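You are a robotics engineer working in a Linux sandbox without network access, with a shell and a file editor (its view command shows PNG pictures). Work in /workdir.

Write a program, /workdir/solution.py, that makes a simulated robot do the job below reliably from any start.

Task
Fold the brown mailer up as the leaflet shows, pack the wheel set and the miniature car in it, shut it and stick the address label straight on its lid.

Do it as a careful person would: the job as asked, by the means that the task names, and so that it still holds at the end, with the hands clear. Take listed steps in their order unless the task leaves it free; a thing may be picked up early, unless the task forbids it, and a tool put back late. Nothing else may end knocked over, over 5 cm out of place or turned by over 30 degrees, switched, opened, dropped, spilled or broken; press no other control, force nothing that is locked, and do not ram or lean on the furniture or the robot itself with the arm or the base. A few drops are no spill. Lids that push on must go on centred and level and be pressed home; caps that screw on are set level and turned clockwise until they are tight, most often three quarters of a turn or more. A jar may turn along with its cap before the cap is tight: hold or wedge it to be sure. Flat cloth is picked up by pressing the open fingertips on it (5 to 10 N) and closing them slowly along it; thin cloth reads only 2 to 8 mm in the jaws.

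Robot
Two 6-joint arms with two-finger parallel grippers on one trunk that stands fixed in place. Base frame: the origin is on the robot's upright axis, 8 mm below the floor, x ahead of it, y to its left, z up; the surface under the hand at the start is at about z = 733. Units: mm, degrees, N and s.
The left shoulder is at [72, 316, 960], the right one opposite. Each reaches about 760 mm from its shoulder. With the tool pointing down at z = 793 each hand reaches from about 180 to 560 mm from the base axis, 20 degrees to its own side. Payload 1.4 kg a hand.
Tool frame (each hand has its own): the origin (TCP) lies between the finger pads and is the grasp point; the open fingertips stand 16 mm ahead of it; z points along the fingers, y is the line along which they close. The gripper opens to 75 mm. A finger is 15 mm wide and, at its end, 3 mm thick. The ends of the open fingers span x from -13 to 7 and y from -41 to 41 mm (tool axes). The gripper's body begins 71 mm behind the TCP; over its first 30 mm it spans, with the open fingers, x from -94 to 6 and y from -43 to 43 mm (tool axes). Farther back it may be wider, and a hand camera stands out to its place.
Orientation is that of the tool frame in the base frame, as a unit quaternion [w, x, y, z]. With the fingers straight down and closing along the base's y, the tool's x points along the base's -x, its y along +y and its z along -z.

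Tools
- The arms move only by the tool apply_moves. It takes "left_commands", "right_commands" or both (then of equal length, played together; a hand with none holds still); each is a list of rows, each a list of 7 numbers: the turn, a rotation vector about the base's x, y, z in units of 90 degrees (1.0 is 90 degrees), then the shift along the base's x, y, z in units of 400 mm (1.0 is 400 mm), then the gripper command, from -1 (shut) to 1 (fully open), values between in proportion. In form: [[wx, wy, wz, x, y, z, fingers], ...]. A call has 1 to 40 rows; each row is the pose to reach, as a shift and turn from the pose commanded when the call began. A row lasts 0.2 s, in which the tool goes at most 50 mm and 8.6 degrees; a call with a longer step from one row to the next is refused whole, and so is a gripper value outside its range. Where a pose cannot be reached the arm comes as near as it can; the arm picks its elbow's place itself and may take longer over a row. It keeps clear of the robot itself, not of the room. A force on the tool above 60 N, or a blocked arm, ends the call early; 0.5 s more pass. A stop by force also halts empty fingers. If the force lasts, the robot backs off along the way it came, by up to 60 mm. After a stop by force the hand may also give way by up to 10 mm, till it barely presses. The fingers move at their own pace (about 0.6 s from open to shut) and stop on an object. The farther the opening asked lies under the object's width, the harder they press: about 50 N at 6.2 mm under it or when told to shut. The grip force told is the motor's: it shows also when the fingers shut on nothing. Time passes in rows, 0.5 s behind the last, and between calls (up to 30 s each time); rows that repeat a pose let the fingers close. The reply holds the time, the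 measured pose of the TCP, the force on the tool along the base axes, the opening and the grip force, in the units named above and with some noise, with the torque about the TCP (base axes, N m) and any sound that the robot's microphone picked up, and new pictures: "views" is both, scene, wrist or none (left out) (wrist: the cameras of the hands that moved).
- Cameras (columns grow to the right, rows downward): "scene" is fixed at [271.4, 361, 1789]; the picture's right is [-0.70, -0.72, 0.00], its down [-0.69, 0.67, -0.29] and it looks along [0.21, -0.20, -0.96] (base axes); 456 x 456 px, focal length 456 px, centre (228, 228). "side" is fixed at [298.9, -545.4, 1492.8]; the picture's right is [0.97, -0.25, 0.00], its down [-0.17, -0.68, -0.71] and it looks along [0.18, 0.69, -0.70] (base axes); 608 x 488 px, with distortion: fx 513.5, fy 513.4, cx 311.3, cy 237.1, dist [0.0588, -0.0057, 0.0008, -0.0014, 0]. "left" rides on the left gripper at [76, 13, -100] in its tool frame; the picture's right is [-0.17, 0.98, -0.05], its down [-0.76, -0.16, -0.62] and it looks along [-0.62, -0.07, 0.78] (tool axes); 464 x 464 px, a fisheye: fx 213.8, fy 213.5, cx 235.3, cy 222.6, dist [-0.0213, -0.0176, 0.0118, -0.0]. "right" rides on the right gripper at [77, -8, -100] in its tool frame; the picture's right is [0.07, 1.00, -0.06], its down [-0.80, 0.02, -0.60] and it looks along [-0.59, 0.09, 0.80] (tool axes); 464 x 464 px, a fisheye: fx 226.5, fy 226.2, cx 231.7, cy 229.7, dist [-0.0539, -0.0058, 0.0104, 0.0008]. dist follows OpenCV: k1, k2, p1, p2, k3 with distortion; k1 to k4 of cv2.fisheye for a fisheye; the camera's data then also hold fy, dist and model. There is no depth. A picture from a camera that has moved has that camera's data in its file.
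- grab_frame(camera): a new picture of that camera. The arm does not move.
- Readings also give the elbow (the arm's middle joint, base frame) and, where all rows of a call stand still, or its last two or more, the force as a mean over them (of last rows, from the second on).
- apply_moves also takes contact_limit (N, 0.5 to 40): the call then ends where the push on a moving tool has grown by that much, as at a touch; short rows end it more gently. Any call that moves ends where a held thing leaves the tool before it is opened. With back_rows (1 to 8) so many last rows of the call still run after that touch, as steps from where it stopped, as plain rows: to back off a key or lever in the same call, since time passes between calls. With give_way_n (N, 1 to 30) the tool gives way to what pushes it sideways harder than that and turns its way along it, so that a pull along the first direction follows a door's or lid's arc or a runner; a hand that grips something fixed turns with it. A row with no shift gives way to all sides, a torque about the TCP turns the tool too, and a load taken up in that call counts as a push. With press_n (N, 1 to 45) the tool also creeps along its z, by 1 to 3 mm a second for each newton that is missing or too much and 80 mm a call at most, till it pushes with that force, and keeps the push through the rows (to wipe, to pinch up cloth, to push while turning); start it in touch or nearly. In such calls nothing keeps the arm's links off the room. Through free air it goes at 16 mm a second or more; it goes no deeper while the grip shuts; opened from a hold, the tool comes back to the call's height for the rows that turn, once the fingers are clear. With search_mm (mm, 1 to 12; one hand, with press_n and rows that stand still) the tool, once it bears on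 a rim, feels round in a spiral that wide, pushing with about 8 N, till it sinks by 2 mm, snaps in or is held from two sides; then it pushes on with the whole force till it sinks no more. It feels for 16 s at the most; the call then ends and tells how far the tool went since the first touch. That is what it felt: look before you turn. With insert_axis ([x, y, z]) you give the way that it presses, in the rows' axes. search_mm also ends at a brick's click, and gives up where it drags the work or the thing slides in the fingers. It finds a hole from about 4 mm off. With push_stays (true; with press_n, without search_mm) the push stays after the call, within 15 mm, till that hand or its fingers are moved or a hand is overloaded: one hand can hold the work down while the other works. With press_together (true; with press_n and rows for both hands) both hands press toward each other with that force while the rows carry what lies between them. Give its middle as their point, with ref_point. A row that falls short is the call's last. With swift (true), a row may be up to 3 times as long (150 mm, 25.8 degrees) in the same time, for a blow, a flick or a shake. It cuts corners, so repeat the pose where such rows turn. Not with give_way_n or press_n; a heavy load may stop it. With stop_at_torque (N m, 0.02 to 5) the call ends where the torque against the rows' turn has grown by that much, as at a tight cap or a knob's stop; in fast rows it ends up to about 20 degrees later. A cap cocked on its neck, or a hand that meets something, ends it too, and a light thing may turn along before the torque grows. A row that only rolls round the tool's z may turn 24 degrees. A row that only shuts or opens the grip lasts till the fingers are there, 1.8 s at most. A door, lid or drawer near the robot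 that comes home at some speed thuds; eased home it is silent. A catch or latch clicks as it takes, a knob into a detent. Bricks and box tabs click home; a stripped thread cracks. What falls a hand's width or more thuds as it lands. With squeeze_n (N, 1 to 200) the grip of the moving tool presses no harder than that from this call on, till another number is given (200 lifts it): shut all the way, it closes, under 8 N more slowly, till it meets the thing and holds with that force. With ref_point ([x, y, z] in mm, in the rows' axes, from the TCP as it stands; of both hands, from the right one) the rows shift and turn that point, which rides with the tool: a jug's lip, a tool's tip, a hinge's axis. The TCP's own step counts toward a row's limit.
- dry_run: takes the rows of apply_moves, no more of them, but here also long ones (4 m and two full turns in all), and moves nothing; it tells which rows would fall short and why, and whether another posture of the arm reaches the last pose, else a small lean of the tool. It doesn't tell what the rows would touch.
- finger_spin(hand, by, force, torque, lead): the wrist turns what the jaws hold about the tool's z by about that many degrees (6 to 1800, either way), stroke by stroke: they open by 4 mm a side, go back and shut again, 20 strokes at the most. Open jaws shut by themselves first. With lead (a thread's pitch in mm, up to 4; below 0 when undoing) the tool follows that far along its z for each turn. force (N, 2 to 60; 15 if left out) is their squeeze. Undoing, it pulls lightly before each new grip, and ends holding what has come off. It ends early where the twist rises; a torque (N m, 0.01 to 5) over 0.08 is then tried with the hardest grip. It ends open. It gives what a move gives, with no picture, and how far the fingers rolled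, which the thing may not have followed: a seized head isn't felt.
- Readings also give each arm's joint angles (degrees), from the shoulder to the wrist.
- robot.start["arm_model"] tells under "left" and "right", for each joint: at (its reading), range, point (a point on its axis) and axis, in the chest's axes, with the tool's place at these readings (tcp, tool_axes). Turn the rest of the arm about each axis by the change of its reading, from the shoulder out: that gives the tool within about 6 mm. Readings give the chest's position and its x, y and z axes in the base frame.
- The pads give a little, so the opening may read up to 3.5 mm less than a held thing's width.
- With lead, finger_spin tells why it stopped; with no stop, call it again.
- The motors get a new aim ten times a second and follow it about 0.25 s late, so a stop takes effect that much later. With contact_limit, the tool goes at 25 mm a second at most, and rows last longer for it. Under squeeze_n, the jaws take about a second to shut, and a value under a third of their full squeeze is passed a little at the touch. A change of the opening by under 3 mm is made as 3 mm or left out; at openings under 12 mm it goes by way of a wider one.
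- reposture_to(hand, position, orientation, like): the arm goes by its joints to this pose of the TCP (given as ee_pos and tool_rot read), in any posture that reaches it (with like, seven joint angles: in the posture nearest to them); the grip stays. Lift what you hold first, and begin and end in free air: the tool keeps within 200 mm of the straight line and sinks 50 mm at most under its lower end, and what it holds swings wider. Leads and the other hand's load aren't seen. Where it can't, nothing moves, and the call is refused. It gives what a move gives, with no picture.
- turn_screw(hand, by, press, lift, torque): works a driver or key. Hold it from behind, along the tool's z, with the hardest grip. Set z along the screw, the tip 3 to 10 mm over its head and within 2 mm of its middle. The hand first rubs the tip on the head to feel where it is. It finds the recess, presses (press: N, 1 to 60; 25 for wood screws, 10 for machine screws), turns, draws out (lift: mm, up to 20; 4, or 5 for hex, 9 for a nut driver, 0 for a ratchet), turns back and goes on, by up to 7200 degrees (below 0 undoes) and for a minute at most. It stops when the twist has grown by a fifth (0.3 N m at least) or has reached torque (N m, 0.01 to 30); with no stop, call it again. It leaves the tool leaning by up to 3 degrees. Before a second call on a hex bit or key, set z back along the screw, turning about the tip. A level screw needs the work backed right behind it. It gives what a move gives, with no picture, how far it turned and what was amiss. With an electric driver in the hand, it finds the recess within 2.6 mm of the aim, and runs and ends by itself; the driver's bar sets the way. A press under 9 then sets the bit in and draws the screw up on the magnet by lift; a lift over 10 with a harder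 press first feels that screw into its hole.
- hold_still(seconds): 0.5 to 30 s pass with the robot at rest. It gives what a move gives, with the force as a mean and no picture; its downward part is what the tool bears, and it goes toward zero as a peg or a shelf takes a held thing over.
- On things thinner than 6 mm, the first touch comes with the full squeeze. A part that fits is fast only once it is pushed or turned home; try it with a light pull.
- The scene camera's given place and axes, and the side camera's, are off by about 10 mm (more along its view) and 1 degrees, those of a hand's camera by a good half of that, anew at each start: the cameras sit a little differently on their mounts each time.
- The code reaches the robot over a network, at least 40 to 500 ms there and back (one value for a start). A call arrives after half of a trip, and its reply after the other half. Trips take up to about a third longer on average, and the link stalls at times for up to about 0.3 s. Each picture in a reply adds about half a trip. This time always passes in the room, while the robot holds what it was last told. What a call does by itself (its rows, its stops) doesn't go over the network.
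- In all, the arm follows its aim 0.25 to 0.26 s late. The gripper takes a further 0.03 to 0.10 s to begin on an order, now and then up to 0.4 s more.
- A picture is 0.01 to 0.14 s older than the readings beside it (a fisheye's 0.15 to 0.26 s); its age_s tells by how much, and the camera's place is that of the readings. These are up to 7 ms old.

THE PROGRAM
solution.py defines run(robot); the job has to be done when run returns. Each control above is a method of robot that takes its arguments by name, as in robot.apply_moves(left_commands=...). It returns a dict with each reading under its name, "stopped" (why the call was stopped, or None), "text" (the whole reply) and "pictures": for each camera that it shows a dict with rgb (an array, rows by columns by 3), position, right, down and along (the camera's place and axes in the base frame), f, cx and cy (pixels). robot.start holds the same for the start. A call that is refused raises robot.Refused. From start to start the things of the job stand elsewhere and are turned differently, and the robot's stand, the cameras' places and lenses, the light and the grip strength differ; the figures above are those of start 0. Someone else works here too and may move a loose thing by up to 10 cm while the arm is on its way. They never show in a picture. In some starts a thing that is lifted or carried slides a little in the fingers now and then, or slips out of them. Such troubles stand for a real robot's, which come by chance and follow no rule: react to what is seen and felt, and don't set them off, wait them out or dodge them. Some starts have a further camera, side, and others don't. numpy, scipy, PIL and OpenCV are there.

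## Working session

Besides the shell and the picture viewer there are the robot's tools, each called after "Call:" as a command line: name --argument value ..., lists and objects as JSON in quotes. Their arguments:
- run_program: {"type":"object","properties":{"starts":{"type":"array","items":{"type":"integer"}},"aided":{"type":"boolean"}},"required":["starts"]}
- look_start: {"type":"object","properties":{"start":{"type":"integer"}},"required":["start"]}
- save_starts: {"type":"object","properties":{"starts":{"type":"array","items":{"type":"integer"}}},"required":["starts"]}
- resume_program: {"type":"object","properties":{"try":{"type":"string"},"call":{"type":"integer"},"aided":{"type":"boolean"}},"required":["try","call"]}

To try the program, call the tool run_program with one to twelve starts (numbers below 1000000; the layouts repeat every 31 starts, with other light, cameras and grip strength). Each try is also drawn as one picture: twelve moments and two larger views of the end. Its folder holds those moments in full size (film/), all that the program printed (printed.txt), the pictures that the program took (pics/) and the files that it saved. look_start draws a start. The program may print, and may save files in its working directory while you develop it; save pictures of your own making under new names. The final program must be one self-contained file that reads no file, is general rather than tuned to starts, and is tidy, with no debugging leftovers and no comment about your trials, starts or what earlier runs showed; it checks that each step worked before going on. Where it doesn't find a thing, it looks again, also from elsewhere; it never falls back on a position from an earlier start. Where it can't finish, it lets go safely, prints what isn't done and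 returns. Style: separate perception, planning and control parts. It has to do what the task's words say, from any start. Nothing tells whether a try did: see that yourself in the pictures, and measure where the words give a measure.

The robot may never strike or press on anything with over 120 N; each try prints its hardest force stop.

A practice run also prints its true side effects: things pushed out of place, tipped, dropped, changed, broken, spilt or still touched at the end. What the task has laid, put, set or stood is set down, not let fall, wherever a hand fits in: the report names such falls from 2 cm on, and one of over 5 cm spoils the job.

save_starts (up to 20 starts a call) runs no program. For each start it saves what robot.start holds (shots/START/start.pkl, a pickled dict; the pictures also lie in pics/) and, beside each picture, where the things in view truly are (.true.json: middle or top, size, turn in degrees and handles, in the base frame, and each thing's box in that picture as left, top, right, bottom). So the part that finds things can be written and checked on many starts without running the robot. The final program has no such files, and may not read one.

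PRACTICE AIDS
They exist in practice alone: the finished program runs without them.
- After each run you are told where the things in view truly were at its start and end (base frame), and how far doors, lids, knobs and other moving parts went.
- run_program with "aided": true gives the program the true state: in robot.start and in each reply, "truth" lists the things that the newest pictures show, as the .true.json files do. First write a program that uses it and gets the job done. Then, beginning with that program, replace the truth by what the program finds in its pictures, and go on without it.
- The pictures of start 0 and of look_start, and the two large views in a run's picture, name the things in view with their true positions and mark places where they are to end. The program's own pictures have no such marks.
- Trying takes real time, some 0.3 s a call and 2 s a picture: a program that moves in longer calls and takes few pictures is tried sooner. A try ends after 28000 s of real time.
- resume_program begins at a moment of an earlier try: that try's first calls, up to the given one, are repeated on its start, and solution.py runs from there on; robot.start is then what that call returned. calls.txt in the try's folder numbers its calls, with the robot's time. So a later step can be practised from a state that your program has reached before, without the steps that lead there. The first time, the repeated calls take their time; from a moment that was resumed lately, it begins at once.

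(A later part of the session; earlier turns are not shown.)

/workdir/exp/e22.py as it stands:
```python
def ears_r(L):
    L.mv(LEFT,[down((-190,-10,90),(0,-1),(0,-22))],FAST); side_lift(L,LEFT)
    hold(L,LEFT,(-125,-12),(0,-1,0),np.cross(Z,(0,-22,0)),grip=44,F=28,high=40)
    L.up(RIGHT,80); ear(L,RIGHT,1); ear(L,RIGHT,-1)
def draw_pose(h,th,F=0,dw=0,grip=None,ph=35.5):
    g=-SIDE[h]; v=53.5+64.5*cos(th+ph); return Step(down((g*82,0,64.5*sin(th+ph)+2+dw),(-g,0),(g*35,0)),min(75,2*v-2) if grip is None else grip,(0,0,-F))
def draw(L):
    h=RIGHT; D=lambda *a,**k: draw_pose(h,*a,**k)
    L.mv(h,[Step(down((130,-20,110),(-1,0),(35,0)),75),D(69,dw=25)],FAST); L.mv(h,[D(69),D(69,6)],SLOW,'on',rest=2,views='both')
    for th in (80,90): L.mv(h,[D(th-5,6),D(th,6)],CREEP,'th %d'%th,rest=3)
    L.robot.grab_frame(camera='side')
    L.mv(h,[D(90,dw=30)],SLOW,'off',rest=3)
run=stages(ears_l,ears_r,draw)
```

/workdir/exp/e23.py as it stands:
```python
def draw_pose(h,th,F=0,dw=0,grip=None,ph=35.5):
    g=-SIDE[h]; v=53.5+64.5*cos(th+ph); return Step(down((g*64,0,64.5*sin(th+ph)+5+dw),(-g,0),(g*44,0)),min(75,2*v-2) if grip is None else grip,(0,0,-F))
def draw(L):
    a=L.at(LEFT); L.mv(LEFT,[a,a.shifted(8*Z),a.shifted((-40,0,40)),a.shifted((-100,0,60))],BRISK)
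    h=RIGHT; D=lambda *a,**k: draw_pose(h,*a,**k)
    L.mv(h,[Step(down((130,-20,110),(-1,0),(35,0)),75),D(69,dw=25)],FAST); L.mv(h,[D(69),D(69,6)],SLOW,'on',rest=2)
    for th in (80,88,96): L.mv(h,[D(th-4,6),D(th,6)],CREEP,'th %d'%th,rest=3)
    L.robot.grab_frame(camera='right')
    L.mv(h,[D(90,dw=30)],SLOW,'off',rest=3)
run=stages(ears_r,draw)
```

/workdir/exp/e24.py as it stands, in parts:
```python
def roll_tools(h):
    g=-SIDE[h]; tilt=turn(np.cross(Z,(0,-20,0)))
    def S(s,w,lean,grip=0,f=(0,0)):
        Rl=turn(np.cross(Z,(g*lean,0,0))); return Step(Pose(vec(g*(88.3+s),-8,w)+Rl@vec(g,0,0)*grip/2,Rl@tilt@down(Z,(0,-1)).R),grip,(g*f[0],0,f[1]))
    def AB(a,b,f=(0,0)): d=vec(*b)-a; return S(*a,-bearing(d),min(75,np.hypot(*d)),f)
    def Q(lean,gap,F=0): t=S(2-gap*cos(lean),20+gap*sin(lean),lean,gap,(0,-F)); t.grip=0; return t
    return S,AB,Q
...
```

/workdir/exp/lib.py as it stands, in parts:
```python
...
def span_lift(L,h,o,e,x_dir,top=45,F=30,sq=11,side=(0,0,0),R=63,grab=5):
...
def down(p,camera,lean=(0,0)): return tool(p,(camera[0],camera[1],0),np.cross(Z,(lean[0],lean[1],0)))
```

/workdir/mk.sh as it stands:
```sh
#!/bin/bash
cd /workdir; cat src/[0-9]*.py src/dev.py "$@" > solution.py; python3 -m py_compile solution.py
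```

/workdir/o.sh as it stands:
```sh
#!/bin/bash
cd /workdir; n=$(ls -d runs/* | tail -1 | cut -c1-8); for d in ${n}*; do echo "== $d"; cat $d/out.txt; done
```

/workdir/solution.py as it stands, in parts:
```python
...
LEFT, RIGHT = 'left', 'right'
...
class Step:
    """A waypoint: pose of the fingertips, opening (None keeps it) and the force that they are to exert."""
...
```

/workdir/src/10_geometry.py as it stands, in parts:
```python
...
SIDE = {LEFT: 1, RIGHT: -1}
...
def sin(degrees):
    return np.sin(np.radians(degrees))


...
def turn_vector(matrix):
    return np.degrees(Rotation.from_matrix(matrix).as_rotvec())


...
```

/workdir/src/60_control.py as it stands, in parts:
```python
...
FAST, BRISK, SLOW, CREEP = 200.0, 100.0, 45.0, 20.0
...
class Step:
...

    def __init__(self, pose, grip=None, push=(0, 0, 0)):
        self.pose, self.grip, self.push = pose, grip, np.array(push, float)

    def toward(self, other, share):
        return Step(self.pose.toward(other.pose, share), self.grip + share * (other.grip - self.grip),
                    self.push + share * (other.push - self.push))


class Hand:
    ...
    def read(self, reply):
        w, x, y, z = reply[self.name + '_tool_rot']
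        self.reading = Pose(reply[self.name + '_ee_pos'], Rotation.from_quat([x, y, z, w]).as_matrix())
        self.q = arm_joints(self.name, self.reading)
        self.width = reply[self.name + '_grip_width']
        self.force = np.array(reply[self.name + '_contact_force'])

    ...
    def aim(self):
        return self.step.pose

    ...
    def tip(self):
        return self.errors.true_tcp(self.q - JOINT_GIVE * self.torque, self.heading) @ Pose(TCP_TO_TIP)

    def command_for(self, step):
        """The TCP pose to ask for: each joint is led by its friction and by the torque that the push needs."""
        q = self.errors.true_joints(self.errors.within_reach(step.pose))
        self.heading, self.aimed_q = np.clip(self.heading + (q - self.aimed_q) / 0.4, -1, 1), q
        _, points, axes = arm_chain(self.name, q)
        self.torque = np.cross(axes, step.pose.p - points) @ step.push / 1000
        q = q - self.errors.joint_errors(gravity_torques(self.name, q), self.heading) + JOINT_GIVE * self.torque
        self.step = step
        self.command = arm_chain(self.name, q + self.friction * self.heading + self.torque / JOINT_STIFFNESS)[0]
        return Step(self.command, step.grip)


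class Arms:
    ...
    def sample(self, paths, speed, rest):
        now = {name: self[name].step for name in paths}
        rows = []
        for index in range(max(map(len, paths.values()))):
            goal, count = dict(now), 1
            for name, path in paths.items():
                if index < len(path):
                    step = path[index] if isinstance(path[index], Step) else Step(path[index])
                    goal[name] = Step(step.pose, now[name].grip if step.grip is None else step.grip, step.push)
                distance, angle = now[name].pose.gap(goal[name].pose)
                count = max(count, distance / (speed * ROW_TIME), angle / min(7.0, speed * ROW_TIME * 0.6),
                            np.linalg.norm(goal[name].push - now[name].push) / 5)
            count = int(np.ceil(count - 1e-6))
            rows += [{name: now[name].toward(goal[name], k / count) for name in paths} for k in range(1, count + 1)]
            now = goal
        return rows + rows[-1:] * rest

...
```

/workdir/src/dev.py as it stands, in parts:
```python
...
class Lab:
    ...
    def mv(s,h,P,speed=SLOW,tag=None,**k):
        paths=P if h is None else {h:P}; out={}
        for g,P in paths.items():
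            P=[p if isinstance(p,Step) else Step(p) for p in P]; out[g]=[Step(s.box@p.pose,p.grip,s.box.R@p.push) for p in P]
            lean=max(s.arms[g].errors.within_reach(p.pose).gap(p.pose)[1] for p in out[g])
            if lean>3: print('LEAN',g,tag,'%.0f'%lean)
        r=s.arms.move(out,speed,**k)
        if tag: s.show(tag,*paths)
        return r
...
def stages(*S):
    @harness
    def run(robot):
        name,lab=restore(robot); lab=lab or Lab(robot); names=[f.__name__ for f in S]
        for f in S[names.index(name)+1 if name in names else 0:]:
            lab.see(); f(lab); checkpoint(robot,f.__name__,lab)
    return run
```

```bash
cd /workdir
cat > exp/e27.py <<'E'
def side_lift(L,h):
    g=-SIDE[h]; span_lift(L,h,(151.4*g,-3,0),(g,0,0),(0,-1,0),40,R=68.6,side=np.cross(Z,(0,-22,0)),grab=3)
def finish(L,h):
    S,AB,Q=roll_tools(h)
    L.mv(h,[AB((-28,38),(3,18),(2,-2))],SLOW,'V2')
    L.arms[h].step.grip=0
    for lean in (30,15,0): L.mv(h,[Q(l,9.7+48*max(0,sin(l))) for l in (lean+7,lean)],SLOW,'lean %d'%lean,rest=1,squeeze_n=15)
    L.mv(h,[Q(0,9.7,5)],SLOW,'shut',rest=8,squeeze_n=200)
    L.mv(h,[S(-23.3,20,0,40)],SLOW,'open',rest=5)
run=stages(turn_a,ears_l,draw,first_v,finish_l)
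E
./mk.sh exp/lib.py exp/e17.py exp/e20.py exp/e22.py exp/e23.py exp/e24.py exp/e26.py exp/e27.py
```

```text
(no output)
```

Call:
resume_program --try "043_start8" --call 60 --aided true

```text
start 8: the program ran to its end; ended at 271 s after 46 calls; force stops 0; side effects: swap box is still touched; swap box left inner is still touched; picture: runs/044_start8/film.png
truly, at the start (base frame, mm): brown mailer middle [442.0, -12.0, 719.0], turned -100.0 degrees; wheel set middle [705.0, 207.0, 727.0], turned -59.0 degrees; brown mailer inside top [446.0, -13.0, 721.0], turned -100.0 degrees; miniature car middle [430.0, 376.0, 728.0], turned 141.0 degrees; address label middle [439.0, -373.0, 793.0], turned -86.0 degrees; brown mailer left front ear middle [378.0, 109.0, 719.0], turned to -0.0 degrees (shut 90.0, open 0.0); brown mailer right front ear middle [341.0, -105.0, 719.0], turned to -0.0 degrees (shut 90.0, open 0.0); brown mailer left inner wall middle [474.0, 174.0, 719.0], turned to 0.0 degrees (shut 90.0, open 0.0); brown mailer left wall top middle [469.0, 140.0, 719.0], turned to 0.0 degrees (shut 90.0, open 0.0); brown mailer left outer wall middle [463.0, 106.0, 719.0], turned to -0.0 degrees (shut 90.0, open 0.0); brown mailer right wall top middle [416.0, -165.0, 719.0], turned to 0.0 degrees (shut 90.0, open 0.0); brown mailer right outer wall middle [422.0, -131.0, 719.0], turned to -0.0 degrees (shut 90.0, open 0.0); brown mailer right inner wall middle [410.0, -199.0, 719.0], turned to 0.0 degrees (shut 90.0, open 0.0); brown mailer front wall middle [359.0, 2.0, 719.0], turned to 0.0 degrees (shut 90.0, open 0.0); brown mailer right back ear middle [506.0, -134.0, 719.0], turned to 0.0 degrees (shut 90.0, open 0.0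); brown mailer left back ear middle [543.0, 80.0, 719.0], turned to 0.0 degrees (shut 90.0, open 0.0)
truly, at the end (base frame, mm): brown mailer middle [416.0, -6.0, 719.0], turned -88.0 degrees; wheel set middle [705.0, 207.0, 727.0], turned -59.0 degrees; brown mailer inside top [420.0, -6.0, 721.0], turned -88.0 degrees; miniature car middle [430.0, 376.0, 728.0], turned 141.0 degrees; address label middle [439.0, -373.0, 793.0], turned -86.0 degrees; brown mailer left inner wall middle [414.0, 64.0, 761.0], turned to 113.5 degrees (shut 90.0, open 0.0); brown mailer left outer wall middle [413.0, 83.0, 751.0], turned to 88.3 degrees (shut 90.0, open 0.0); brown mailer left wall top middle [413.0, 82.0, 785.0], turned to 37.7 degrees (shut 90.0, open 0.0); brown mailer left front ear middle [382.0, 77.0, 751.0], turned to 89.9 degrees (shut 90.0, open 0.0); brown mailer left back ear middle [445.0, 80.0, 751.0], turned to 89.5 degrees (shut 90.0, open 0.0); brown mailer front wall middle [361.0, -8.0, 751.0], turned to 87.5 degrees (shut 90.0, open 0.0); brown mailer right front ear middle [351.0, -113.0, 749.0], turned to -32.6 degrees (shut 90.0, open 0.0); brown mailer right outer wall middle [419.0, -126.0, 719.0], turned to 0.0 degrees (shut 90.0, open 0.0); brown mailer back wall middle [472.0, -5.0, 751.0], turned to 85.5 degrees (shut 90.0, open 0.0); brown mailer left lid wing middle [476.0, 96.0, 834.0], turned to 0.4 degrees (shut 90.0, open 0.0); brown mailer right back ear middle [483.0, -111.0, 749.0], turned to -21.1 degrees (shut 90.0, open 0.0)
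truly, parts that move: brown mailer left front ear turns from 90 (shut) to 0 (open) degrees: -0 at the start, -65.4 to 172 on the way, 89.9 at the end; brown mailer right front ear turns from 90 (shut) to 0 (open) degrees: -0 at the start, -65.4 to -0 on the way, -32.6 at the end; brown mailer left inner wall turns from 90 (shut) to 0 (open) degrees: 0 at the start, 0 to 139.5 on the way, 113.5 at the end; brown mailer left wall top turns from 90 (shut) to 0 (open) degrees: 0 at the start, -0.4 to 55.7 on the way, 37.7 at the end; brown mailer left outer wall turns from 90 (shut) to 0 (open) degrees: -0 at the start, -0.5 to 90.7 on the way, 88.3 at the end; brown mailer right wall top turns from 90 (shut) to 0 (open) degrees: 0 at the start, 0 to 0.1 on the way, 0.1 at the end; brown mailer right outer wall turns from 90 (shut) to 0 (open) degrees: -0 at the start, -0 to -0 on the way, 0 at the end; brown mailer right inner wall turns from 90 (shut) to 0 (open) degrees: 0 at the start, -0.1 to 0 on the way, -0.1 at the end
```

```bash
cd /workdir && ./o.sh | sed 's/box \[41[5-9], -6, 7[12][09]\] -88 t0//; s/r.e=-[0-9]*//g' | grep -v -E " ear | back "
```

```text
== runs/044_start8
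resumed turn_a 043_start8 0.30
#64 shut l [-186   -7    1] e[-2 -4 -1] F[  1   1 -12] w73 box [416, -7, 720] -88 t0 B=80 F=83 lbe=-21 lfe=-33
#65 rolled l [-177   -8   22] e[ 0 -5 -3] F[  3   0 -31] w65 box [416, -7, 720] -88 t0 B=80 F=83 lbe=-21 lfe=-33 lT=3 lI=39
#68 off l [-194   -4   55] e[ 0 -1 -1] F[1 2 1] w75 box [416, -7, 720] -88 t0 B=80 F=83 lbe=-21 lfe=-33 lI=13
#73 hold r [152 -20   1] e[ 2 -5 -3] F[ -1   1 -31] w40 box [416, -7, 720] -88 t0 lfe=-33 lI=13  
#79 off l [-94  17  74] e[-1  0 -2] F[-1  0  2] w0 box [416, -7, 720] -88 t0 lbe=97 lfe=-33 lI=13  
#85 off l [-93 -17  74] e[ 1  0 -2] F[-1  1  2] w0 box [416, -7, 720] -88 t0 F=79 lbe=97 lfe=101  
== checkpoint ears_l call 85 t=224
#87 on l [-65   0  61] e[-1  0 -3] F[ 0  0 -8] w51 box [416, -7, 719] -88 t0 B=74 F=80 lbe=97 lfe=101  
#88 th 88 l [-65   0  56] e[-1  0 -2] F[ 0  1 -8] w33 box [416, -7, 719] -88 t0 B=81 F=86 lbe=98 lfe=101  
#89 th 96 l [-64   1  52] e[ 0  1 -1] F[ 0  1 -8] w19 box [416, -7, 719] -88 t0 B=85 F=89 lbe=99 lfe=103  
#90 off l [-63   0  84] e[1 0 0] F[1 0 0] w19 box [416, -7, 720] -88 t0 F=88 lbe=97 lfe=101  
== checkpoint draw call 90 t=234
#95 hold r [ 45 -18   6] e[ 0 -3  0] F[ -3   2 -25] w0 box [416, -7, 719] -88 t0 B=85 F=87 lfe=101 lI=13  
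#97 under l [-218   -8    3] e[-6  0 -1] F[ 2  1 -2] w0 box [416, -7, 719] -88 t0 B=85 F=87 lfe=101 lI=12  
#98 up1 l [-202   -6   20] e[-7  2 -4] F[ 3  1 -2] w0 box [416, -7, 719] -88 t0 B=85 F=87 lbe=97 lfe=101 lO=2 lT=5 lI=25  
#99 up l [-99  -7 105] e[1 1 2] F[ 1 -1  1] w0 box [416, -7, 719] -88 t0 B=85 F=87 lbe=97 lfe=101 lO=73 lT=8 lI=28  
#100 V l [-76  -6  34] e[-3  2  0] F[ 1  1 -3] w47 box [416, -7, 719] -88 t0 B=85 F=87 lbe=97 lfe=101 lO=91 lT=13 lI=116  
== checkpoint first_v call 100 t=258
#101 V2 l [-76  -5  31] e[-1  3  3] F[ 0  0 -4] w37 box [416, -7, 719] -88 t0 B=85 F=87 lbe=95 lfe=97 lO=90 lT=11 lI=128  
#102 lean 30 l [-78  -5  30] e[-2  3  2] F[ 0  2 -1] w26  B=85 F=87 lbe=90 lfe=90 lO=90 lT=12 lI=140  
#103 lean 15 l [-79  -6  29] e[1 2 7] F[ 2  2 -4] w21  B=85 F=87 lbe=90 lfe=90 lO=90 lT=21 lI=136  
#104 lean 0 l [-81  -5  30] e[ 4  3 10] F[ 2  2 -4] w17  B=85 F=87 lbe=90 lfe=90 lO=90 lT=32 lI=132  
#105 shut l [-85  -5  29] e[1 3 9] F[  0   0 -10] w8  B=86 F=88 lbe=90 lfe=90 lO=90 lT=56 lI=124  
#106 open l [-82  -3  29] e[3 5 9] F[ 1  1 -1] w40  B=86 F=88 lbe=90 lfe=90 lO=88 lT=38 lI=114  
== checkpoint finish_l call 106 t=270
```

```bash
cd /workdir && cat > exp/e28.py <<'E'
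def finish_l(L): pass
def palm(L):
    h=LEFT; g=-1
    P=lambda v,w,lean,grip,F=0: Step(down((g*(90.5-grip/2),v,w),(0,-1),(0,-lean)),grip,(0,0,-F))
    L.mv(h,[P(0,28,22,30),P(22,24,48,24)],SLOW,'lean',rest=1)
    L.mv(h,[P(22,22,48,15)],SLOW,'15',rest=2)
    for w in (18,14,10): L.mv(h,[P(22,w,48,15,3)],SLOW,'w%d'%w,rest=1)
    L.mv(h,[P(22,10,48,15,15)],SLOW,'F15',rest=2)
    L.mv(h,[P(22,10,48,15,28)],SLOW,'F28',rest=2,views='wrist')
    s=P(22,10,48,10,28); s.grip=0; L.mv(h,[s],SLOW,'shut',rest=8,squeeze_n=20)
    L.mv(h,[P(22,20,48,30)],SLOW,'open',rest=4,squeeze_n=200)
run=stages(finish_l,palm)
E
./mk.sh exp/lib.py exp/e17.py exp/e24.py exp/e28.py 2>&1; sed -i '/^run=stages(ears_r,first_v/d' solution.py
```

```text
(no output)
```

Call:
resume_program --try "044_start8" --call 106 --aided true

```text
start 8: the program ran to its end; ended at 287 s after 9 calls; force stops 0; side effects: swap box is still touched; swap box left side is still touched; swap box left inner is still touched; picture: runs/045_start8/film.png
truly, at the start (base frame, mm): brown mailer middle [442.0, -12.0, 719.0], turned -100.0 degrees; wheel set middle [705.0, 207.0, 727.0], turned -59.0 degrees; brown mailer inside top [446.0, -13.0, 721.0], turned -100.0 degrees; miniature car middle [430.0, 376.0, 728.0], turned 141.0 degrees; address label middle [439.0, -373.0, 793.0], turned -86.0 degrees; brown mailer left front ear middle [378.0, 109.0, 719.0], turned to -0.0 degrees (shut 90.0, open 0.0); brown mailer right front ear middle [341.0, -105.0, 719.0], turned to -0.0 degrees (shut 90.0, open 0.0); brown mailer left inner wall middle [474.0, 174.0, 719.0], turned to 0.0 degrees (shut 90.0, open 0.0); brown mailer left wall top middle [469.0, 140.0, 719.0], turned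 to 0.0 degrees (shut 90.0, open 0.0); brown mailer left outer wall middle [463.0, 106.0, 719.0], turned to -0.0 degrees (shut 90.0, open 0.0); brown mailer right wall top middle [416.0, -165.0, 719.0], turned to 0.0 degrees (shut 90.0, open 0.0); brown mailer right outer wall middle [422.0, -131.0, 719.0], turned to -0.0 degrees (shut 90.0, open 0.0); brown mailer right inner wall middle [410.0, -199.0, 719.0], turned to 0.0 degrees (shut 90.0, open 0.0); brown mailer front wall middle [359.0, 2.0, 719.0], turned to 0.0 degrees (shut 90.0, open 0.0); brown mailer right back ear middle [506.0, -134.0, 719.0], turned to 0.0 degrees (shut 90.0, open 0.0); brown mailer left back ear middle [543.0, 80.0, 719.0], turned to 0.0 degrees (shut 90.0, open 0.0)
truly, at the end (base frame, mm): brown mailer middle [416.0, -7.0, 719.0], turned -88.0 degrees; wheel set middle [705.0, 207.0, 727.0], turned -59.0 degrees; brown mailer inside top [420.0, -6.0, 721.0], turned -88.0 degrees; miniature car middle [430.0, 376.0, 728.0], turned 141.0 degrees; address label middle [439.0, -373.0, 793.0], turned -86.0 degrees; brown mailer left inner wall middle [414.0, 66.0, 758.0], turned to 102.1 degrees (shut 90.0, open 0.0); brown mailer left outer wall middle [414.0, 83.0, 751.0], turned to 88.4 degrees (shut 90.0, open 0.0); brown mailer left back ear middle [446.0, 79.0, 751.0], turned to 89.3 degrees (shut 90.0, open 0.0); brown mailer left wall top middle [414.0, 81.0, 785.0], turned to 56.2 degrees (shut 90.0, open 0.0); brown mailer left front ear middle [382.0, 78.0, 751.0], turned to 89.5 degrees (shut 90.0, open 0.0); brown mailer front wall middle [361.0, -8.0, 751.0], turned to 87.4 degrees (shut 90.0, open 0.0); brown mailer right front ear middle [351.0, -113.0, 749.0], turned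 to -32.6 degrees (shut 90.0, open 0.0); brown mailer right outer wall middle [419.0, -126.0, 720.0], turned to 0.0 degrees (shut 90.0, open 0.0); brown mailer back wall middle [472.0, -5.0, 751.0], turned to 85.5 degrees (shut 90.0, open 0.0); brown mailer left lid wing middle [476.0, 95.0, 834.0], turned to 0.4 degrees (shut 90.0, open 0.0); brown mailer right back ear middle [483.0, -112.0, 749.0], turned to -21.1 degrees (shut 90.0, open 0.0)
truly, parts that move: brown mailer left front ear turns from 90 (shut) to 0 (open) degrees: -0 at the start, -32.6 to 172 on the way, 89.5 at the end; brown mailer right front ear turns from 90 (shut) to 0 (open) degrees: -0 at the start, -32.7 to -0 on the way, -32.6 at the end; brown mailer left inner wall turns from 90 (shut) to 0 (open) degrees: 0 at the start, 0 to 139.5 on the way, 102.1 at the end; brown mailer left wall top turns from 90 (shut) to 0 (open) degrees: 0 at the start, -0.4 to 71.1 on the way, 56.2 at the end; brown mailer left outer wall turns from 90 (shut) to 0 (open) degrees: -0 at the start, -0.1 to 90.7 on the way, 88.4 at the end; brown mailer right wall top turns from 90 (shut) to 0 (open) degrees: 0 at the start, 0 to 0.1 on the way, 0.1 at the end; brown mailer right outer wall turns from 90 (shut) to 0 (open) degrees: -0 at the start, -0 to -0 on the way, 0 at the end; brown mailer right inner wall turns from 90 (shut) to 0 (open) degrees: 0 at the start, -0.1 to 0 on the way, -0.1 at the end
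```

```bash
cd /workdir && ./o.sh | sed 's/box \[41[5-9], -[67], 7[12][09]\] -88 t0//; s/r.e=-[0-9]*//g'
```

```text
== runs/045_start8
resumed finish_l 044_start8 0.10
#107 lean l [-80  14  21] e[-1 -8 -3] F[ 0  0 -1] w24  B=86 F=87 lbe=90 lfe=90 lO=90 lT=37 lI=125  
#108 15 l [-84  15  21] e[-1 -7 -1] F[-1  4 -4] w14  B=86 F=88 lbe=90 lfe=90 lO=90 lT=45 lI=127  
#109 STOPPED stopped in row 1 (left hand): the held thing left the tool; the commanded pose is now the measured one
#109 ['stopped in row 1 (left hand): the held thing left the tool; the commanded pose is now the measured one']
#109 w18 l [-83  16  21] e[0 0 0] F[-1  0  0] w16  B=86 F=88 lbe=90 lfe=90 lO=90 lT=48 lI=124  
#110 w14 l [-82  17  18] e[ 1 -5  4] F[  1   6 -10] w15  B=86 F=88 lbe=90 lfe=90 lO=90 lT=49 lI=124  
#111 w10 l [-82  17  18] e[ 1 -5  8] F[  2  10 -15] w15  B=86 F=88 lbe=90 lfe=90 lO=90 lT=50 lI=123  
#112 F15 l [-81  17  16] e[ 2 -5  6] F[  1   8 -28] w15  B=86 F=88 lbe=90 lfe=90 lO=90 lT=60 lI=114  
#113 F28 l [-81  15  12] e[ 2 -7  2] F[  1   4 -43] w15  B=86 F=88 lbe=89 lfe=89 lO=90 lT=71 lI=104  
#114 shut l [-83  15  12] e[ 3 -7  2] F[  2   6 -43] w13  B=86 F=88 lbe=90 lfe=90 lO=90 lT=70 lI=106  
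#115 open l [-76  19  19] e[-1 -3 -1] F[0 1 0] w30  B=86 F=87 lbe=89 lfe=90 lO=88 lT=56 lI=102  
== checkpoint palm call 115 t=287
```

```bash
cd /workdir && cat > exp/e28.py <<'E'
def palm(L): pass
def palm2(L):
    h=LEFT; g=-1
    P=lambda w,grip,F=0: Step(down((g*(90.5-max(grip,10)/2),18,w),(0,-1),(0,-48)),grip,(0,0,-F))
    L.mv(h,[P(24,15),P(24,0)],SLOW,'shut',rest=6)
    for F in (10,20,30,38): L.mv(h,[P(18,0,F)],SLOW,'F%d'%F,rest=3)
    L.mv(h,[P(18,0,38)],SLOW,'sq 8',rest=8,squeeze_n=8,views='wrist')
    L.mv(h,[P(18,0),P(20,30)],SLOW,'open',rest=4,squeeze_n=200)
run=stages(palm,palm2)
E
./mk.sh exp/lib.py exp/e28.py
```

```text
(no output)
```

Call:
resume_program --try "045_start8" --call 115 --aided true

```text
start 8: the program ran to its end; ended at 303 s after 7 calls; force stops 1, the hardest at 63 N; side effects: swap box left roll is still touched; picture: runs/046_start8/film.png
truly, at the start (base frame, mm): brown mailer middle [442.0, -12.0, 719.0], turned -100.0 degrees; wheel set middle [705.0, 207.0, 727.0], turned -59.0 degrees; brown mailer inside top [446.0, -13.0, 721.0], turned -100.0 degrees; miniature car middle [430.0, 376.0, 728.0], turned 141.0 degrees; address label middle [439.0, -373.0, 793.0], turned -86.0 degrees; brown mailer left front ear middle [378.0, 109.0, 719.0], turned to -0.0 degrees (shut 90.0, open 0.0); brown mailer right front ear middle [341.0, -105.0, 719.0], turned to -0.0 degrees (shut 90.0, open 0.0); brown mailer left inner wall middle [474.0, 174.0, 719.0], turned to 0.0 degrees (shut 90.0, open 0.0); brown mailer left wall top middle [469.0, 140.0, 719.0], turned to 0.0 degrees (shut 90.0, open 0.0); brown mailer left outer wall middle [463.0, 106.0, 719.0], turned to -0.0 degrees (shut 90.0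, open 0.0); brown mailer right wall top middle [416.0, -165.0, 719.0], turned to 0.0 degrees (shut 90.0, open 0.0); brown mailer right outer wall middle [422.0, -131.0, 719.0], turned to -0.0 degrees (shut 90.0, open 0.0); brown mailer right inner wall middle [410.0, -199.0, 719.0], turned to 0.0 degrees (shut 90.0, open 0.0); brown mailer front wall middle [359.0, 2.0, 719.0], turned to 0.0 degrees (shut 90.0, open 0.0); brown mailer right back ear middle [506.0, -134.0, 719.0], turned to 0.0 degrees (shut 90.0, open 0.0); brown mailer left back ear middle [543.0, 80.0, 719.0], turned to 0.0 degrees (shut 90.0, open 0.0)
truly, at the end (base frame, mm): brown mailer middle [414.0, -7.0, 719.0], turned -89.0 degrees; wheel set middle [705.0, 207.0, 727.0], turned -59.0 degrees; brown mailer inside top [418.0, -6.0, 721.0], turned -89.0 degrees; miniature car middle [430.0, 376.0, 728.0], turned 141.0 degrees; address label middle [439.0, -373.0, 793.0], turned -86.0 degrees; brown mailer left inner wall middle [413.0, 74.0, 751.0], turned to 89.6 degrees (shut 90.0, open 0.0); brown mailer left outer wall middle [413.0, 82.0, 751.0], turned to 90.3 degrees (shut 90.0, open 0.0); brown mailer left front ear middle [382.0, 78.0, 750.0], turned to 89.8 degrees (shut 90.0, open 0.0); brown mailer left wall top middle [413.0, 78.0, 782.0], turned to 89.8 degrees (shut 90.0, open 0.0); brown mailer front wall middle [360.0, -7.0, 751.0], turned to 88.1 degrees (shut 90.0, open 0.0); brown mailer right front ear middle [349.0, -112.0, 749.0], turned to -32.6 degrees (shut 90.0, open 0.0); brown mailer right outer wall middle [416.0, -126.0, 720.0], turned to 0.1 degrees (shut 90.0, open 0.0); brown mailer back wall middle [469.0, -6.0, 751.0], turned to 88.0 degrees (shut 90.0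, open 0.0); brown mailer right back ear middle [479.0, -112.0, 749.0], turned to -21.1 degrees (shut 90.0, open 0.0); brown mailer left lid wing middle [471.0, 95.0, 834.0], turned to 0.4 degrees (shut 90.0, open 0.0); brown mailer right wall top middle [417.0, -161.0, 720.0], turned to 0.2 degrees (shut 90.0, open 0.0)
truly, parts that move: brown mailer left front ear turns from 90 (shut) to 0 (open) degrees: -0 at the start, -0 to 90 on the way, 89.8 at the end; brown mailer right front ear turns from 90 (shut) to 0 (open) degrees: -0 at the start, -32.6 to -0 on the way, -32.6 at the end; brown mailer left inner wall turns from 90 (shut) to 0 (open) degrees: 0 at the start, 0 to 127.2 on the way, 89.6 at the end; brown mailer left wall top turns from 90 (shut) to 0 (open) degrees: 0 at the start, 0 to 91.6 on the way, 89.8 at the end; brown mailer left outer wall turns from 90 (shut) to 0 (open) degrees: -0 at the start, -0 to 90.5 on the way, 90.3 at the end; brown mailer right wall top turns from 90 (shut) to 0 (open) degrees: 0 at the start, 0 to 0.2 on the way, 0.2 at the end; brown mailer right outer wall turns from 90 (shut) to 0 (open) degrees: -0 at the start, -0 to 0.1 on the way, 0.1 at the end; brown mailer right inner wall turns from 90 (shut) to 0 (open) degrees: 0 at the start, 0 to 0 on the way, 0 at the end
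```

```bash
cd /workdir && ./o.sh | sed 's/box \[41[5-9], -[67], 7[12][09]\] -88 t0//; s/r.e=-[0-9]*//g'
```

```text
== runs/046_start8
resumed palm 045_start8 0.10
#116 shut l [-87  17  19] e[-2 -1 -5] F[-2 -2  0] w8  B=86 F=87 lfe=90 lO=90 lT=58 lI=122  
#117 F10 l [-85  17  19] e[ 1 -1  1] F[ -2   0 -12] w8  B=86 F=87 lfe=90 lO=90 lT=58 lI=122  
#118 F20 l [-86  15  16] e[ 0 -3 -2] F[ -1   3 -24] w8  B=86 F=87 lfe=90 lO=90 lT=58 lI=121  
#119 F30 l [-85  15  14] e[ 0 -3 -4] F[ -1   2 -32] w8  B=86 F=87 lfe=90 lO=90 lT=58 lI=121  
#120 STOPPED stopped in row 5 (left hand): the arm was blocked; the commanded pose is now the measured one
#120 ['stops so far: 1', 'stopped in row 5 (left hand): the arm was blocked; the commanded pose is now the measured one']
#120 F38 l [-79  27  31] e[0 0 0] F[  1   4 -11] w8 box [416, -6, 720] -88 t1 B=86 F=87 lfe=90 lO=90 lT=58 lI=121  
#121 STOPPED stopped in row 10 (left hand): the force on the tool passed its limit at 63 N (the readings are from after the stop); the commanded pose is now the measured one
#121 ['heard: click, click', 'stops so far: 2, the hardest at 63 N', 'stopped in row 10 (left hand): the force on the tool passed its limit at 63 N (the readings are from after the stop); the commanded pose is now the measured one']
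#121 sq 8 l [-79  27  25] e[0 0 0] F[  2   5 -16] w9 box [415, -6, 720] -89 t1 B=88 F=88 lfe=90 lO=90 lT=92 lI=89  
#122 ['stops so far: 2, the hardest at 63 N']
#122 open l [-77  14  12] e[-1 -4 -8] F[ 2  0 -2] w30 box [414, -7, 719] -89 t0 B=88 F=88 lfe=90 lO=90 lT=90 lI=90  
== checkpoint palm2 call 122 t=303
```

```bash
cd /workdir
cat > exp/e28.py <<'E'
def palm(L): pass
def palm2(L):
    h=LEFT; g=-1
    P=lambda w,grip,F=0: Step(down((g*(90.5-max(grip,10)/2),30,w),(0,-1),(0,-42)),grip,(0,0,-F))
    L.mv(h,[P(20,15),P(20,0)],SLOW,'shut',rest=6)
    L.mv(h,[P(18,0)],SLOW,'sq 8',rest=4,squeeze_n=8)
    for F in (4,8,12,16,20,24,28):
        r=L.mv(h,[P(13,0,F)],SLOW,'F%d'%F,rest=3)
        if 'click' in r['text']: break
    print({k:v for k,v in r.items() if k not in ('truth','pictures','text') and not k.startswith(('right','chest'))})
    L.mv(h,[P(14,0),P(14,30)],SLOW,'open',rest=4,squeeze_n=200)
run=stages(palm,palm2)
E
./mk.sh exp/lib.py exp/e28.py
```

```text
(no output)
```

Call:
resume_program --try "045_start8" --call 115 --aided true

```text
start 8: the program ran to its end; ended at 306 s after 10 calls; force stops 0; side effects: swap box left inner is still touched; swap box front is still touched; picture: runs/047_start8/film.png
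truly, at the start (base frame, mm): brown mailer middle [442.0, -12.0, 719.0], turned -100.0 degrees; wheel set middle [705.0, 207.0, 727.0], turned -59.0 degrees; brown mailer inside top [446.0, -13.0, 721.0], turned -100.0 degrees; miniature car middle [430.0, 376.0, 728.0], turned 141.0 degrees; address label middle [439.0, -373.0, 793.0], turned -86.0 degrees; brown mailer left front ear middle [378.0, 109.0, 719.0], turned to -0.0 degrees (shut 90.0, open 0.0); brown mailer right front ear middle [341.0, -105.0, 719.0], turned to -0.0 degrees (shut 90.0, open 0.0); brown mailer left inner wall middle [474.0, 174.0, 719.0], turned to 0.0 degrees (shut 90.0, open 0.0); brown mailer left wall top middle [469.0, 140.0, 719.0], turned to 0.0 degrees (shut 90.0, open 0.0); brown mailer left outer wall middle [463.0, 106.0, 719.0], turned to -0.0 degrees (shut 90.0, open 0.0); brown mailer right wall top middle [416.0, -165.0, 719.0], turned to 0.0 degrees (shut 90.0, open 0.0); brown mailer right outer wall middle [422.0, -131.0, 719.0], turned to -0.0 degrees (shut 90.0, open 0.0); brown mailer right inner wall middle [410.0, -199.0, 719.0], turned to 0.0 degrees (shut 90.0, open 0.0); brown mailer front wall middle [359.0, 2.0, 719.0], turned to 0.0 degrees (shut 90.0, open 0.0); brown mailer right back ear middle [506.0, -134.0, 719.0], turned to 0.0 degrees (shut 90.0, open 0.0); brown mailer left back ear middle [543.0, 80.0, 719.0], turned to 0.0 degrees (shut 90.0, open 0.0)
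truly, at the end (base frame, mm): brown mailer middle [421.0, -9.0, 719.0], turned -90.0 degrees; wheel set middle [705.0, 207.0, 727.0], turned -59.0 degrees; miniature car middle [430.0, 376.0, 728.0], turned 141.0 degrees; address label middle [439.0, -373.0, 793.0], turned -86.0 degrees; brown mailer left inner wall middle [422.0, 64.0, 758.0], turned to 110.0 degrees (shut 90.0, open 0.0); brown mailer left outer wall middle [422.0, 80.0, 751.0], turned to 88.9 degrees (shut 90.0, open 0.0); brown mailer left wall top middle [422.0, 77.0, 785.0], turned to 50.9 degrees (shut 90.0, open 0.0); brown mailer left front ear middle [390.0, 76.0, 751.0], turned to 89.4 degrees (shut 90.0, open 0.0); brown mailer front wall middle [366.0, -9.0, 751.0], turned to 87.4 degrees (shut 90.0, open 0.0); brown mailer right front ear middle [353.0, -114.0, 749.0], turned to -32.6 degrees (shut 90.0, open 0.0); brown mailer right outer wall middle [421.0, -129.0, 720.0], turned to 0.1 degrees (shut 90.0, open 0.0); brown mailer back wall middle [477.0, -10.0, 751.0], turned to 85.4 degrees (shut 90.0, open 0.0); brown mailer left lid wing middle [485.0, 91.0, 834.0], turned to 0.4 degrees (shut 90.0, open 0.0); brown mailer right back ear middle [485.0, -116.0, 749.0], turned to -21.1 degrees (shut 90.0, open 0.0); brown mailer right wall top middle [421.0, -164.0, 720.0], turned to 0.1 degrees (shut 90.0, open 0.0); brown mailer lid middle [485.0, -10.0, 834.0], turned to -0.6 degrees (shut 90.0, open 0.0)
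truly, parts that move: brown mailer left front ear turns from 90 (shut) to 0 (open) degrees: -0 at the start, -0 to 90 on the way, 89.4 at the end; brown mailer right front ear turns from 90 (shut) to 0 (open) degrees: -0 at the start, -32.6 to -0 on the way, -32.6 at the end; brown mailer left inner wall turns from 90 (shut) to 0 (open) degrees: 0 at the start, 0 to 121.5 on the way, 110 at the end; brown mailer left wall top turns from 90 (shut) to 0 (open) degrees: 0 at the start, 0 to 71.4 on the way, 50.9 at the end; brown mailer left outer wall turns from 90 (shut) to 0 (open) degrees: -0 at the start, -0 to 90.4 on the way, 88.9 at the end; brown mailer right wall top turns from 90 (shut) to 0 (open) degrees: 0 at the start, 0 to 0.1 on the way, 0.1 at the end; brown mailer right outer wall turns from 90 (shut) to 0 (open) degrees: -0 at the start, -0 to 0.4 on the way, 0.1 at the end; brown mailer right inner wall turns from 90 (shut) to 0 (open) degrees: 0 at the start, 0 to 0 on the way, 0 at the end
```

```bash
cd /workdir && ./o.sh | sed 's/box \[41[5-9], -[67], 7[12][09]\] -88 t0//; s/r.e=-[0-9]*//g'
```

```text
== runs/047_start8
resumed palm 045_start8 0.10
#116 shut l [-87  27  18] e[-1 -3 -2] F[1 1 0] w8 box [419, -5, 721] -90 t2 B=86 F=87 lfe=90 lO=90 lT=58 lI=122  
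#117 sq 8 l [-87  27  17] e[-1 -3 -1] F[0 2 0] w9 box [419, -5, 721] -90 t1 B=86 F=87 lfe=90 lO=90 lT=60 lI=120  
#118 F4 l [-86  26  16] e[-1 -4  3] F[ 1  4 -8] w9 box [419, -5, 719] -90 t0 B=86 F=87 lfe=90 lO=90 lT=60 lI=119  
#119 F8 l [-85  27  16] e[ 0 -3  3] F[  1   5 -13] w9 box [419, -5, 719] -90 t0 B=86 F=87 lfe=90 lO=90 lT=61 lI=119  
#120 F12 l [-85  27  16] e[ 1 -3  3] F[  1   5 -17] w9 box [419, -5, 719] -90 t0 B=86 F=87 lfe=90 lO=90 lT=61 lI=118  
#121 F16 l [-85  26  13] e[ 1 -4  0] F[  1   3 -19] w9 box [419, -5, 719] -90 t0 B=86 F=87 lfe=90 lO=90 lT=62 lI=118  
#122 F20 l [-85  25  10] e[ 0 -5 -3] F[  1   1 -23] w9 box [419, -5, 720] -90 t0 B=86 F=87 lfe=90 lO=90 lT=65 lI=115  
#123 F24 l [-86  23   6] e[-1 -7 -7] F[ -1   1 -24] w9 box [419, -5, 720] -90 t0 B=86 F=87 lfe=90 lO=90 lT=68 lI=112  
#124 F28 l [-85  24   5] e[ 0 -6 -8] F[ -1  -2 -29] w9 box [419, -5, 720] -90 t0 B=86 F=87 lfe=90 lO=90 lT=71 lI=109  
{'stopped': None, 't': 302.6, 'left_ee_pos': [417.8, 81.9, 731.2], 'left_tool_rot': [0.33, 0.015, 0.944, 0.009], 'left_contact_force': [2.0, -1.3, 29.1], 'left_mean force': [-0.01, -0.26, 29.18], 'left_torque': [0.06, 0.15, -0.02], 'left_grip_width': 9.2, 'left_grasp_force': 9.5, 'left_joint angles': [37.5, 39.4, 0.0, 121.6, -13.2, 112.7, 29.1], 'left_elbow': [209.1, 186.1, 1164.1], "left joints allow a turn about the tool's z of": [160.0, -90.0]}
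#125 open l [-74  30  14] e[2 0 0] F[ 0  2 -1] w30 box [421, -9, 719] -90 t0 B=85 F=87 lfe=89 lO=89 lT=51 lI=110  
== checkpoint palm2 call 125 t=306
```

```bash
cd /workdir && python3 - <<'E'
s=open('src/60_control.py').read()
s=s.replace('''    def __init__(self, pose, grip=None, push=(0, 0, 0)):
        self.pose, self.grip, self.push = pose, grip, np.array(push, float)
''','''    behind = 0.0

    def __init__(self, pose, grip=None, push=(0, 0, 0), behind=0.0):
        self.pose, self.grip, self.push, self.behind = pose, grip, np.array(push, float), behind
''').replace("self.push + share * (other.push - self.push))","self.push + share * (other.push - self.push), max(self.behind, other.behind))")
s=s.replace("np.cross(axes, step.pose.p - points)","np.cross(axes, step.pose @ (0, 0, -step.behind) - points)")
s=s.replace("else step.grip, step.push)","else step.grip, step.push, step.behind)")
open('src/60_control.py','w').write(s)
s=open('src/dev.py').read()
s=s.replace("s.box.R@p.push) for p in P]","s.box.R@p.push,p.behind) for p in P]")
open('src/dev.py','w').write(s)
E
cat > exp/e28.py <<'E'
def palm(L): pass
def palm2(L):
    h=LEFT; g=-1
    P=lambda w,grip,F=0: Step(down((g*(90.5-max(grip,10)/2),32,w),(0,-1),(0,-50)),grip,(0,0,-F),80)
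    L.mv(h,[P(26,15),P(26,0)],SLOW,'shut',rest=6)
    L.mv(h,[P(24,0)],SLOW,'sq 8',rest=4,squeeze_n=6)
    for F in (6,12,18,24,30,36,42):
        r=L.mv(h,[P(21,0,F)],SLOW,'F%d'%F,rest=3); print('   lean',turn_vector(L.arms[h].tip.R@L.arms[h].aim.R.T))
        if 'click' in r['text']: break
    L.mv(h,[P(20,0),P(20,30)],SLOW,'open',rest=4,squeeze_n=200)
run=stages(palm,palm2)
E
./mk.sh exp/lib.py exp/e28.py
```

```text
(no output)
```

Call:
resume_program --try "045_start8" --call 115 --aided true

```text
start 8: the program ran to its end; ended at 306 s after 9 calls; force stops 0; side effects: swap box is still touched; picture: runs/048_start8/film.png
truly, at the start (base frame, mm): brown mailer middle [442.0, -12.0, 719.0], turned -100.0 degrees; wheel set middle [705.0, 207.0, 727.0], turned -59.0 degrees; brown mailer inside top [446.0, -13.0, 721.0], turned -100.0 degrees; miniature car middle [430.0, 376.0, 728.0], turned 141.0 degrees; address label middle [439.0, -373.0, 793.0], turned -86.0 degrees; brown mailer left front ear middle [378.0, 109.0, 719.0], turned to -0.0 degrees (shut 90.0, open 0.0); brown mailer right front ear middle [341.0, -105.0, 719.0], turned to -0.0 degrees (shut 90.0, open 0.0); brown mailer left inner wall middle [474.0, 174.0, 719.0], turned to 0.0 degrees (shut 90.0, open 0.0); brown mailer left wall top middle [469.0, 140.0, 719.0], turned to 0.0 degrees (shut 90.0, open 0.0); brown mailer left outer wall middle [463.0, 106.0, 719.0], turned to -0.0 degrees (shut 90.0, open 0.0); brown mailer right wall top middle [416.0, -165.0, 719.0], turned to 0.0 degrees (shut 90.0, open 0.0); brown mailer right outer wall middle [422.0, -131.0, 719.0], turned to -0.0 degrees (shut 90.0, open 0.0); brown mailer right inner wall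 middle [410.0, -199.0, 719.0], turned to 0.0 degrees (shut 90.0, open 0.0); brown mailer front wall middle [359.0, 2.0, 719.0], turned to 0.0 degrees (shut 90.0, open 0.0); brown mailer right back ear middle [506.0, -134.0, 719.0], turned to 0.0 degrees (shut 90.0, open 0.0); brown mailer left back ear middle [543.0, 80.0, 719.0], turned to 0.0 degrees (shut 90.0, open 0.0)
truly, at the end (base frame, mm): brown mailer middle [418.0, -6.0, 719.0], turned -90.0 degrees; wheel set middle [705.0, 207.0, 727.0], turned -59.0 degrees; brown mailer inside top [422.0, -6.0, 721.0], turned -90.0 degrees; miniature car middle [430.0, 376.0, 728.0], turned 141.0 degrees; address label middle [439.0, -373.0, 793.0], turned -86.0 degrees; brown mailer left inner wall middle [418.0, 75.0, 753.0], turned to 99.5 degrees (shut 90.0, open 0.0); brown mailer left outer wall middle [418.0, 82.0, 751.0], turned to 89.6 degrees (shut 90.0, open 0.0); brown mailer left wall top middle [418.0, 79.0, 783.0], turned to 79.7 degrees (shut 90.0, open 0.0); brown mailer left front ear middle [387.0, 79.0, 750.0], turned to 89.5 degrees (shut 90.0, open 0.0); brown mailer front wall middle [363.0, -7.0, 751.0], turned to 87.8 degrees (shut 90.0, open 0.0); brown mailer right front ear middle [351.0, -111.0, 749.0], turned to -32.6 degrees (shut 90.0, open 0.0); brown mailer right outer wall middle [418.0, -126.0, 720.0], turned to 0.0 degrees (shut 90.0, open 0.0); brown mailer back wall middle [473.0, -6.0, 751.0], turned to 87.6 degrees (shut 90.0, open 0.0); brown mailer left lid wing middle [476.0, 94.0, 834.0], turned to 0.4 degrees (shut 90.0, open 0.0); brown mailer right back ear middle [481.0, -113.0, 749.0], turned to -21.1 degrees (shut 90.0, open 0.0); brown mailer right wall top middle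 [418.0, -161.0, 720.0], turned to 0.1 degrees (shut 90.0, open 0.0)
truly, parts that move: brown mailer left front ear turns from 90 (shut) to 0 (open) degrees: -0 at the start, -0 to 90 on the way, 89.5 at the end; brown mailer right front ear turns from 90 (shut) to 0 (open) degrees: -0 at the start, -32.6 to -0 on the way, -32.6 at the end; brown mailer left inner wall turns from 90 (shut) to 0 (open) degrees: 0 at the start, 0 to 122.1 on the way, 99.5 at the end; brown mailer left wall top turns from 90 (shut) to 0 (open) degrees: 0 at the start, 0 to 80.3 on the way, 79.7 at the end; brown mailer left outer wall turns from 90 (shut) to 0 (open) degrees: -0 at the start, -0 to 90.4 on the way, 89.6 at the end; brown mailer right wall top turns from 90 (shut) to 0 (open) degrees: 0 at the start, 0 to 0.1 on the way, 0.1 at the end; brown mailer right outer wall turns from 90 (shut) to 0 (open) degrees: -0 at the start, -0 to -0 on the way, 0 at the end; brown mailer right inner wall turns from 90 (shut) to 0 (open) degrees: 0 at the start, 0 to 0 on the way, 0 at the end
```

```bash
cd /workdir && ./o.sh | sed 's/box \[41[5-9], -[67], 7[12][09]\] -88 t0//; s/r.e=-[0-9]*//g'
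```

```text
== runs/048_start8
resumed palm 045_start8 0.10
#116 shut l [-86  24  19] e[-1 -8 -7] F[-1  0  0] w8 box [418, -6, 720] -90 t0 B=85 F=87 lfe=90 lO=90 lT=57 lI=122  
#117 sq 8 l [-86  24  19] e[-1 -8 -5] F[-1  1  0] w9 box [418, -6, 720] -90 t0 B=85 F=87 lfe=90 lO=90 lT=59 lI=120  
#118 F6 l [-86  25  18] e[ 0 -7 -3] F[ 0  5 -8] w9 box [418, -6, 720] -90 t0 B=85 F=87 lfe=90 lO=90 lT=60 lI=120  
   lean [ 0.2  1.5 -1.3]
#119 F12 l [-84  25  19] e[ 1 -7 -2] F[  0   4 -16] w9 box [418, -6, 720] -90 t0 B=85 F=87 lfe=90 lO=90 lT=61 lI=119  
   lean [ 0.1  1.4 -1.3]
#120 F18 l [-84  25  19] e[ 2 -7 -2] F[  0   6 -23] w9 box [418, -6, 720] -90 t0 B=86 F=87 lfe=90 lO=90 lT=62 lI=118  
   lean [-0.1  1.4 -1.4]
#121 F24 l [-86  21  14] e[ -1 -11  -7] F[  0   3 -27] w9 box [418, -6, 720] -90 t0 B=86 F=87 lfe=90 lO=90 lT=64 lI=116  
   lean [ 0.4  2.2 -1.4]
#122 F30 l [-85  22  14] e[  0 -10  -7] F[  1   3 -32] w9 box [418, -6, 720] -90 t0 B=86 F=87 lfe=90 lO=90 lT=69 lI=111  
   lean [ 0.4  2.1 -1.3]
#123 ['heard: click, click']
#123 F36 l [-84  22  13] e[  1 -10  -8] F[ -2   4 -38] w9 box [418, -6, 720] -90 t0 B=86 F=87 lfe=90 lO=90 lT=80 lI=100  
   lean [-0.   1.7 -1.1]
#124 open l [-78  33  19] e[-3  1 -1] F[1 0 1] w30 box [418, -6, 719] -90 t0 B=88 F=88 lfe=90 lO=90 lT=80 lI=100  
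== checkpoint palm2 call 124 t=306
```

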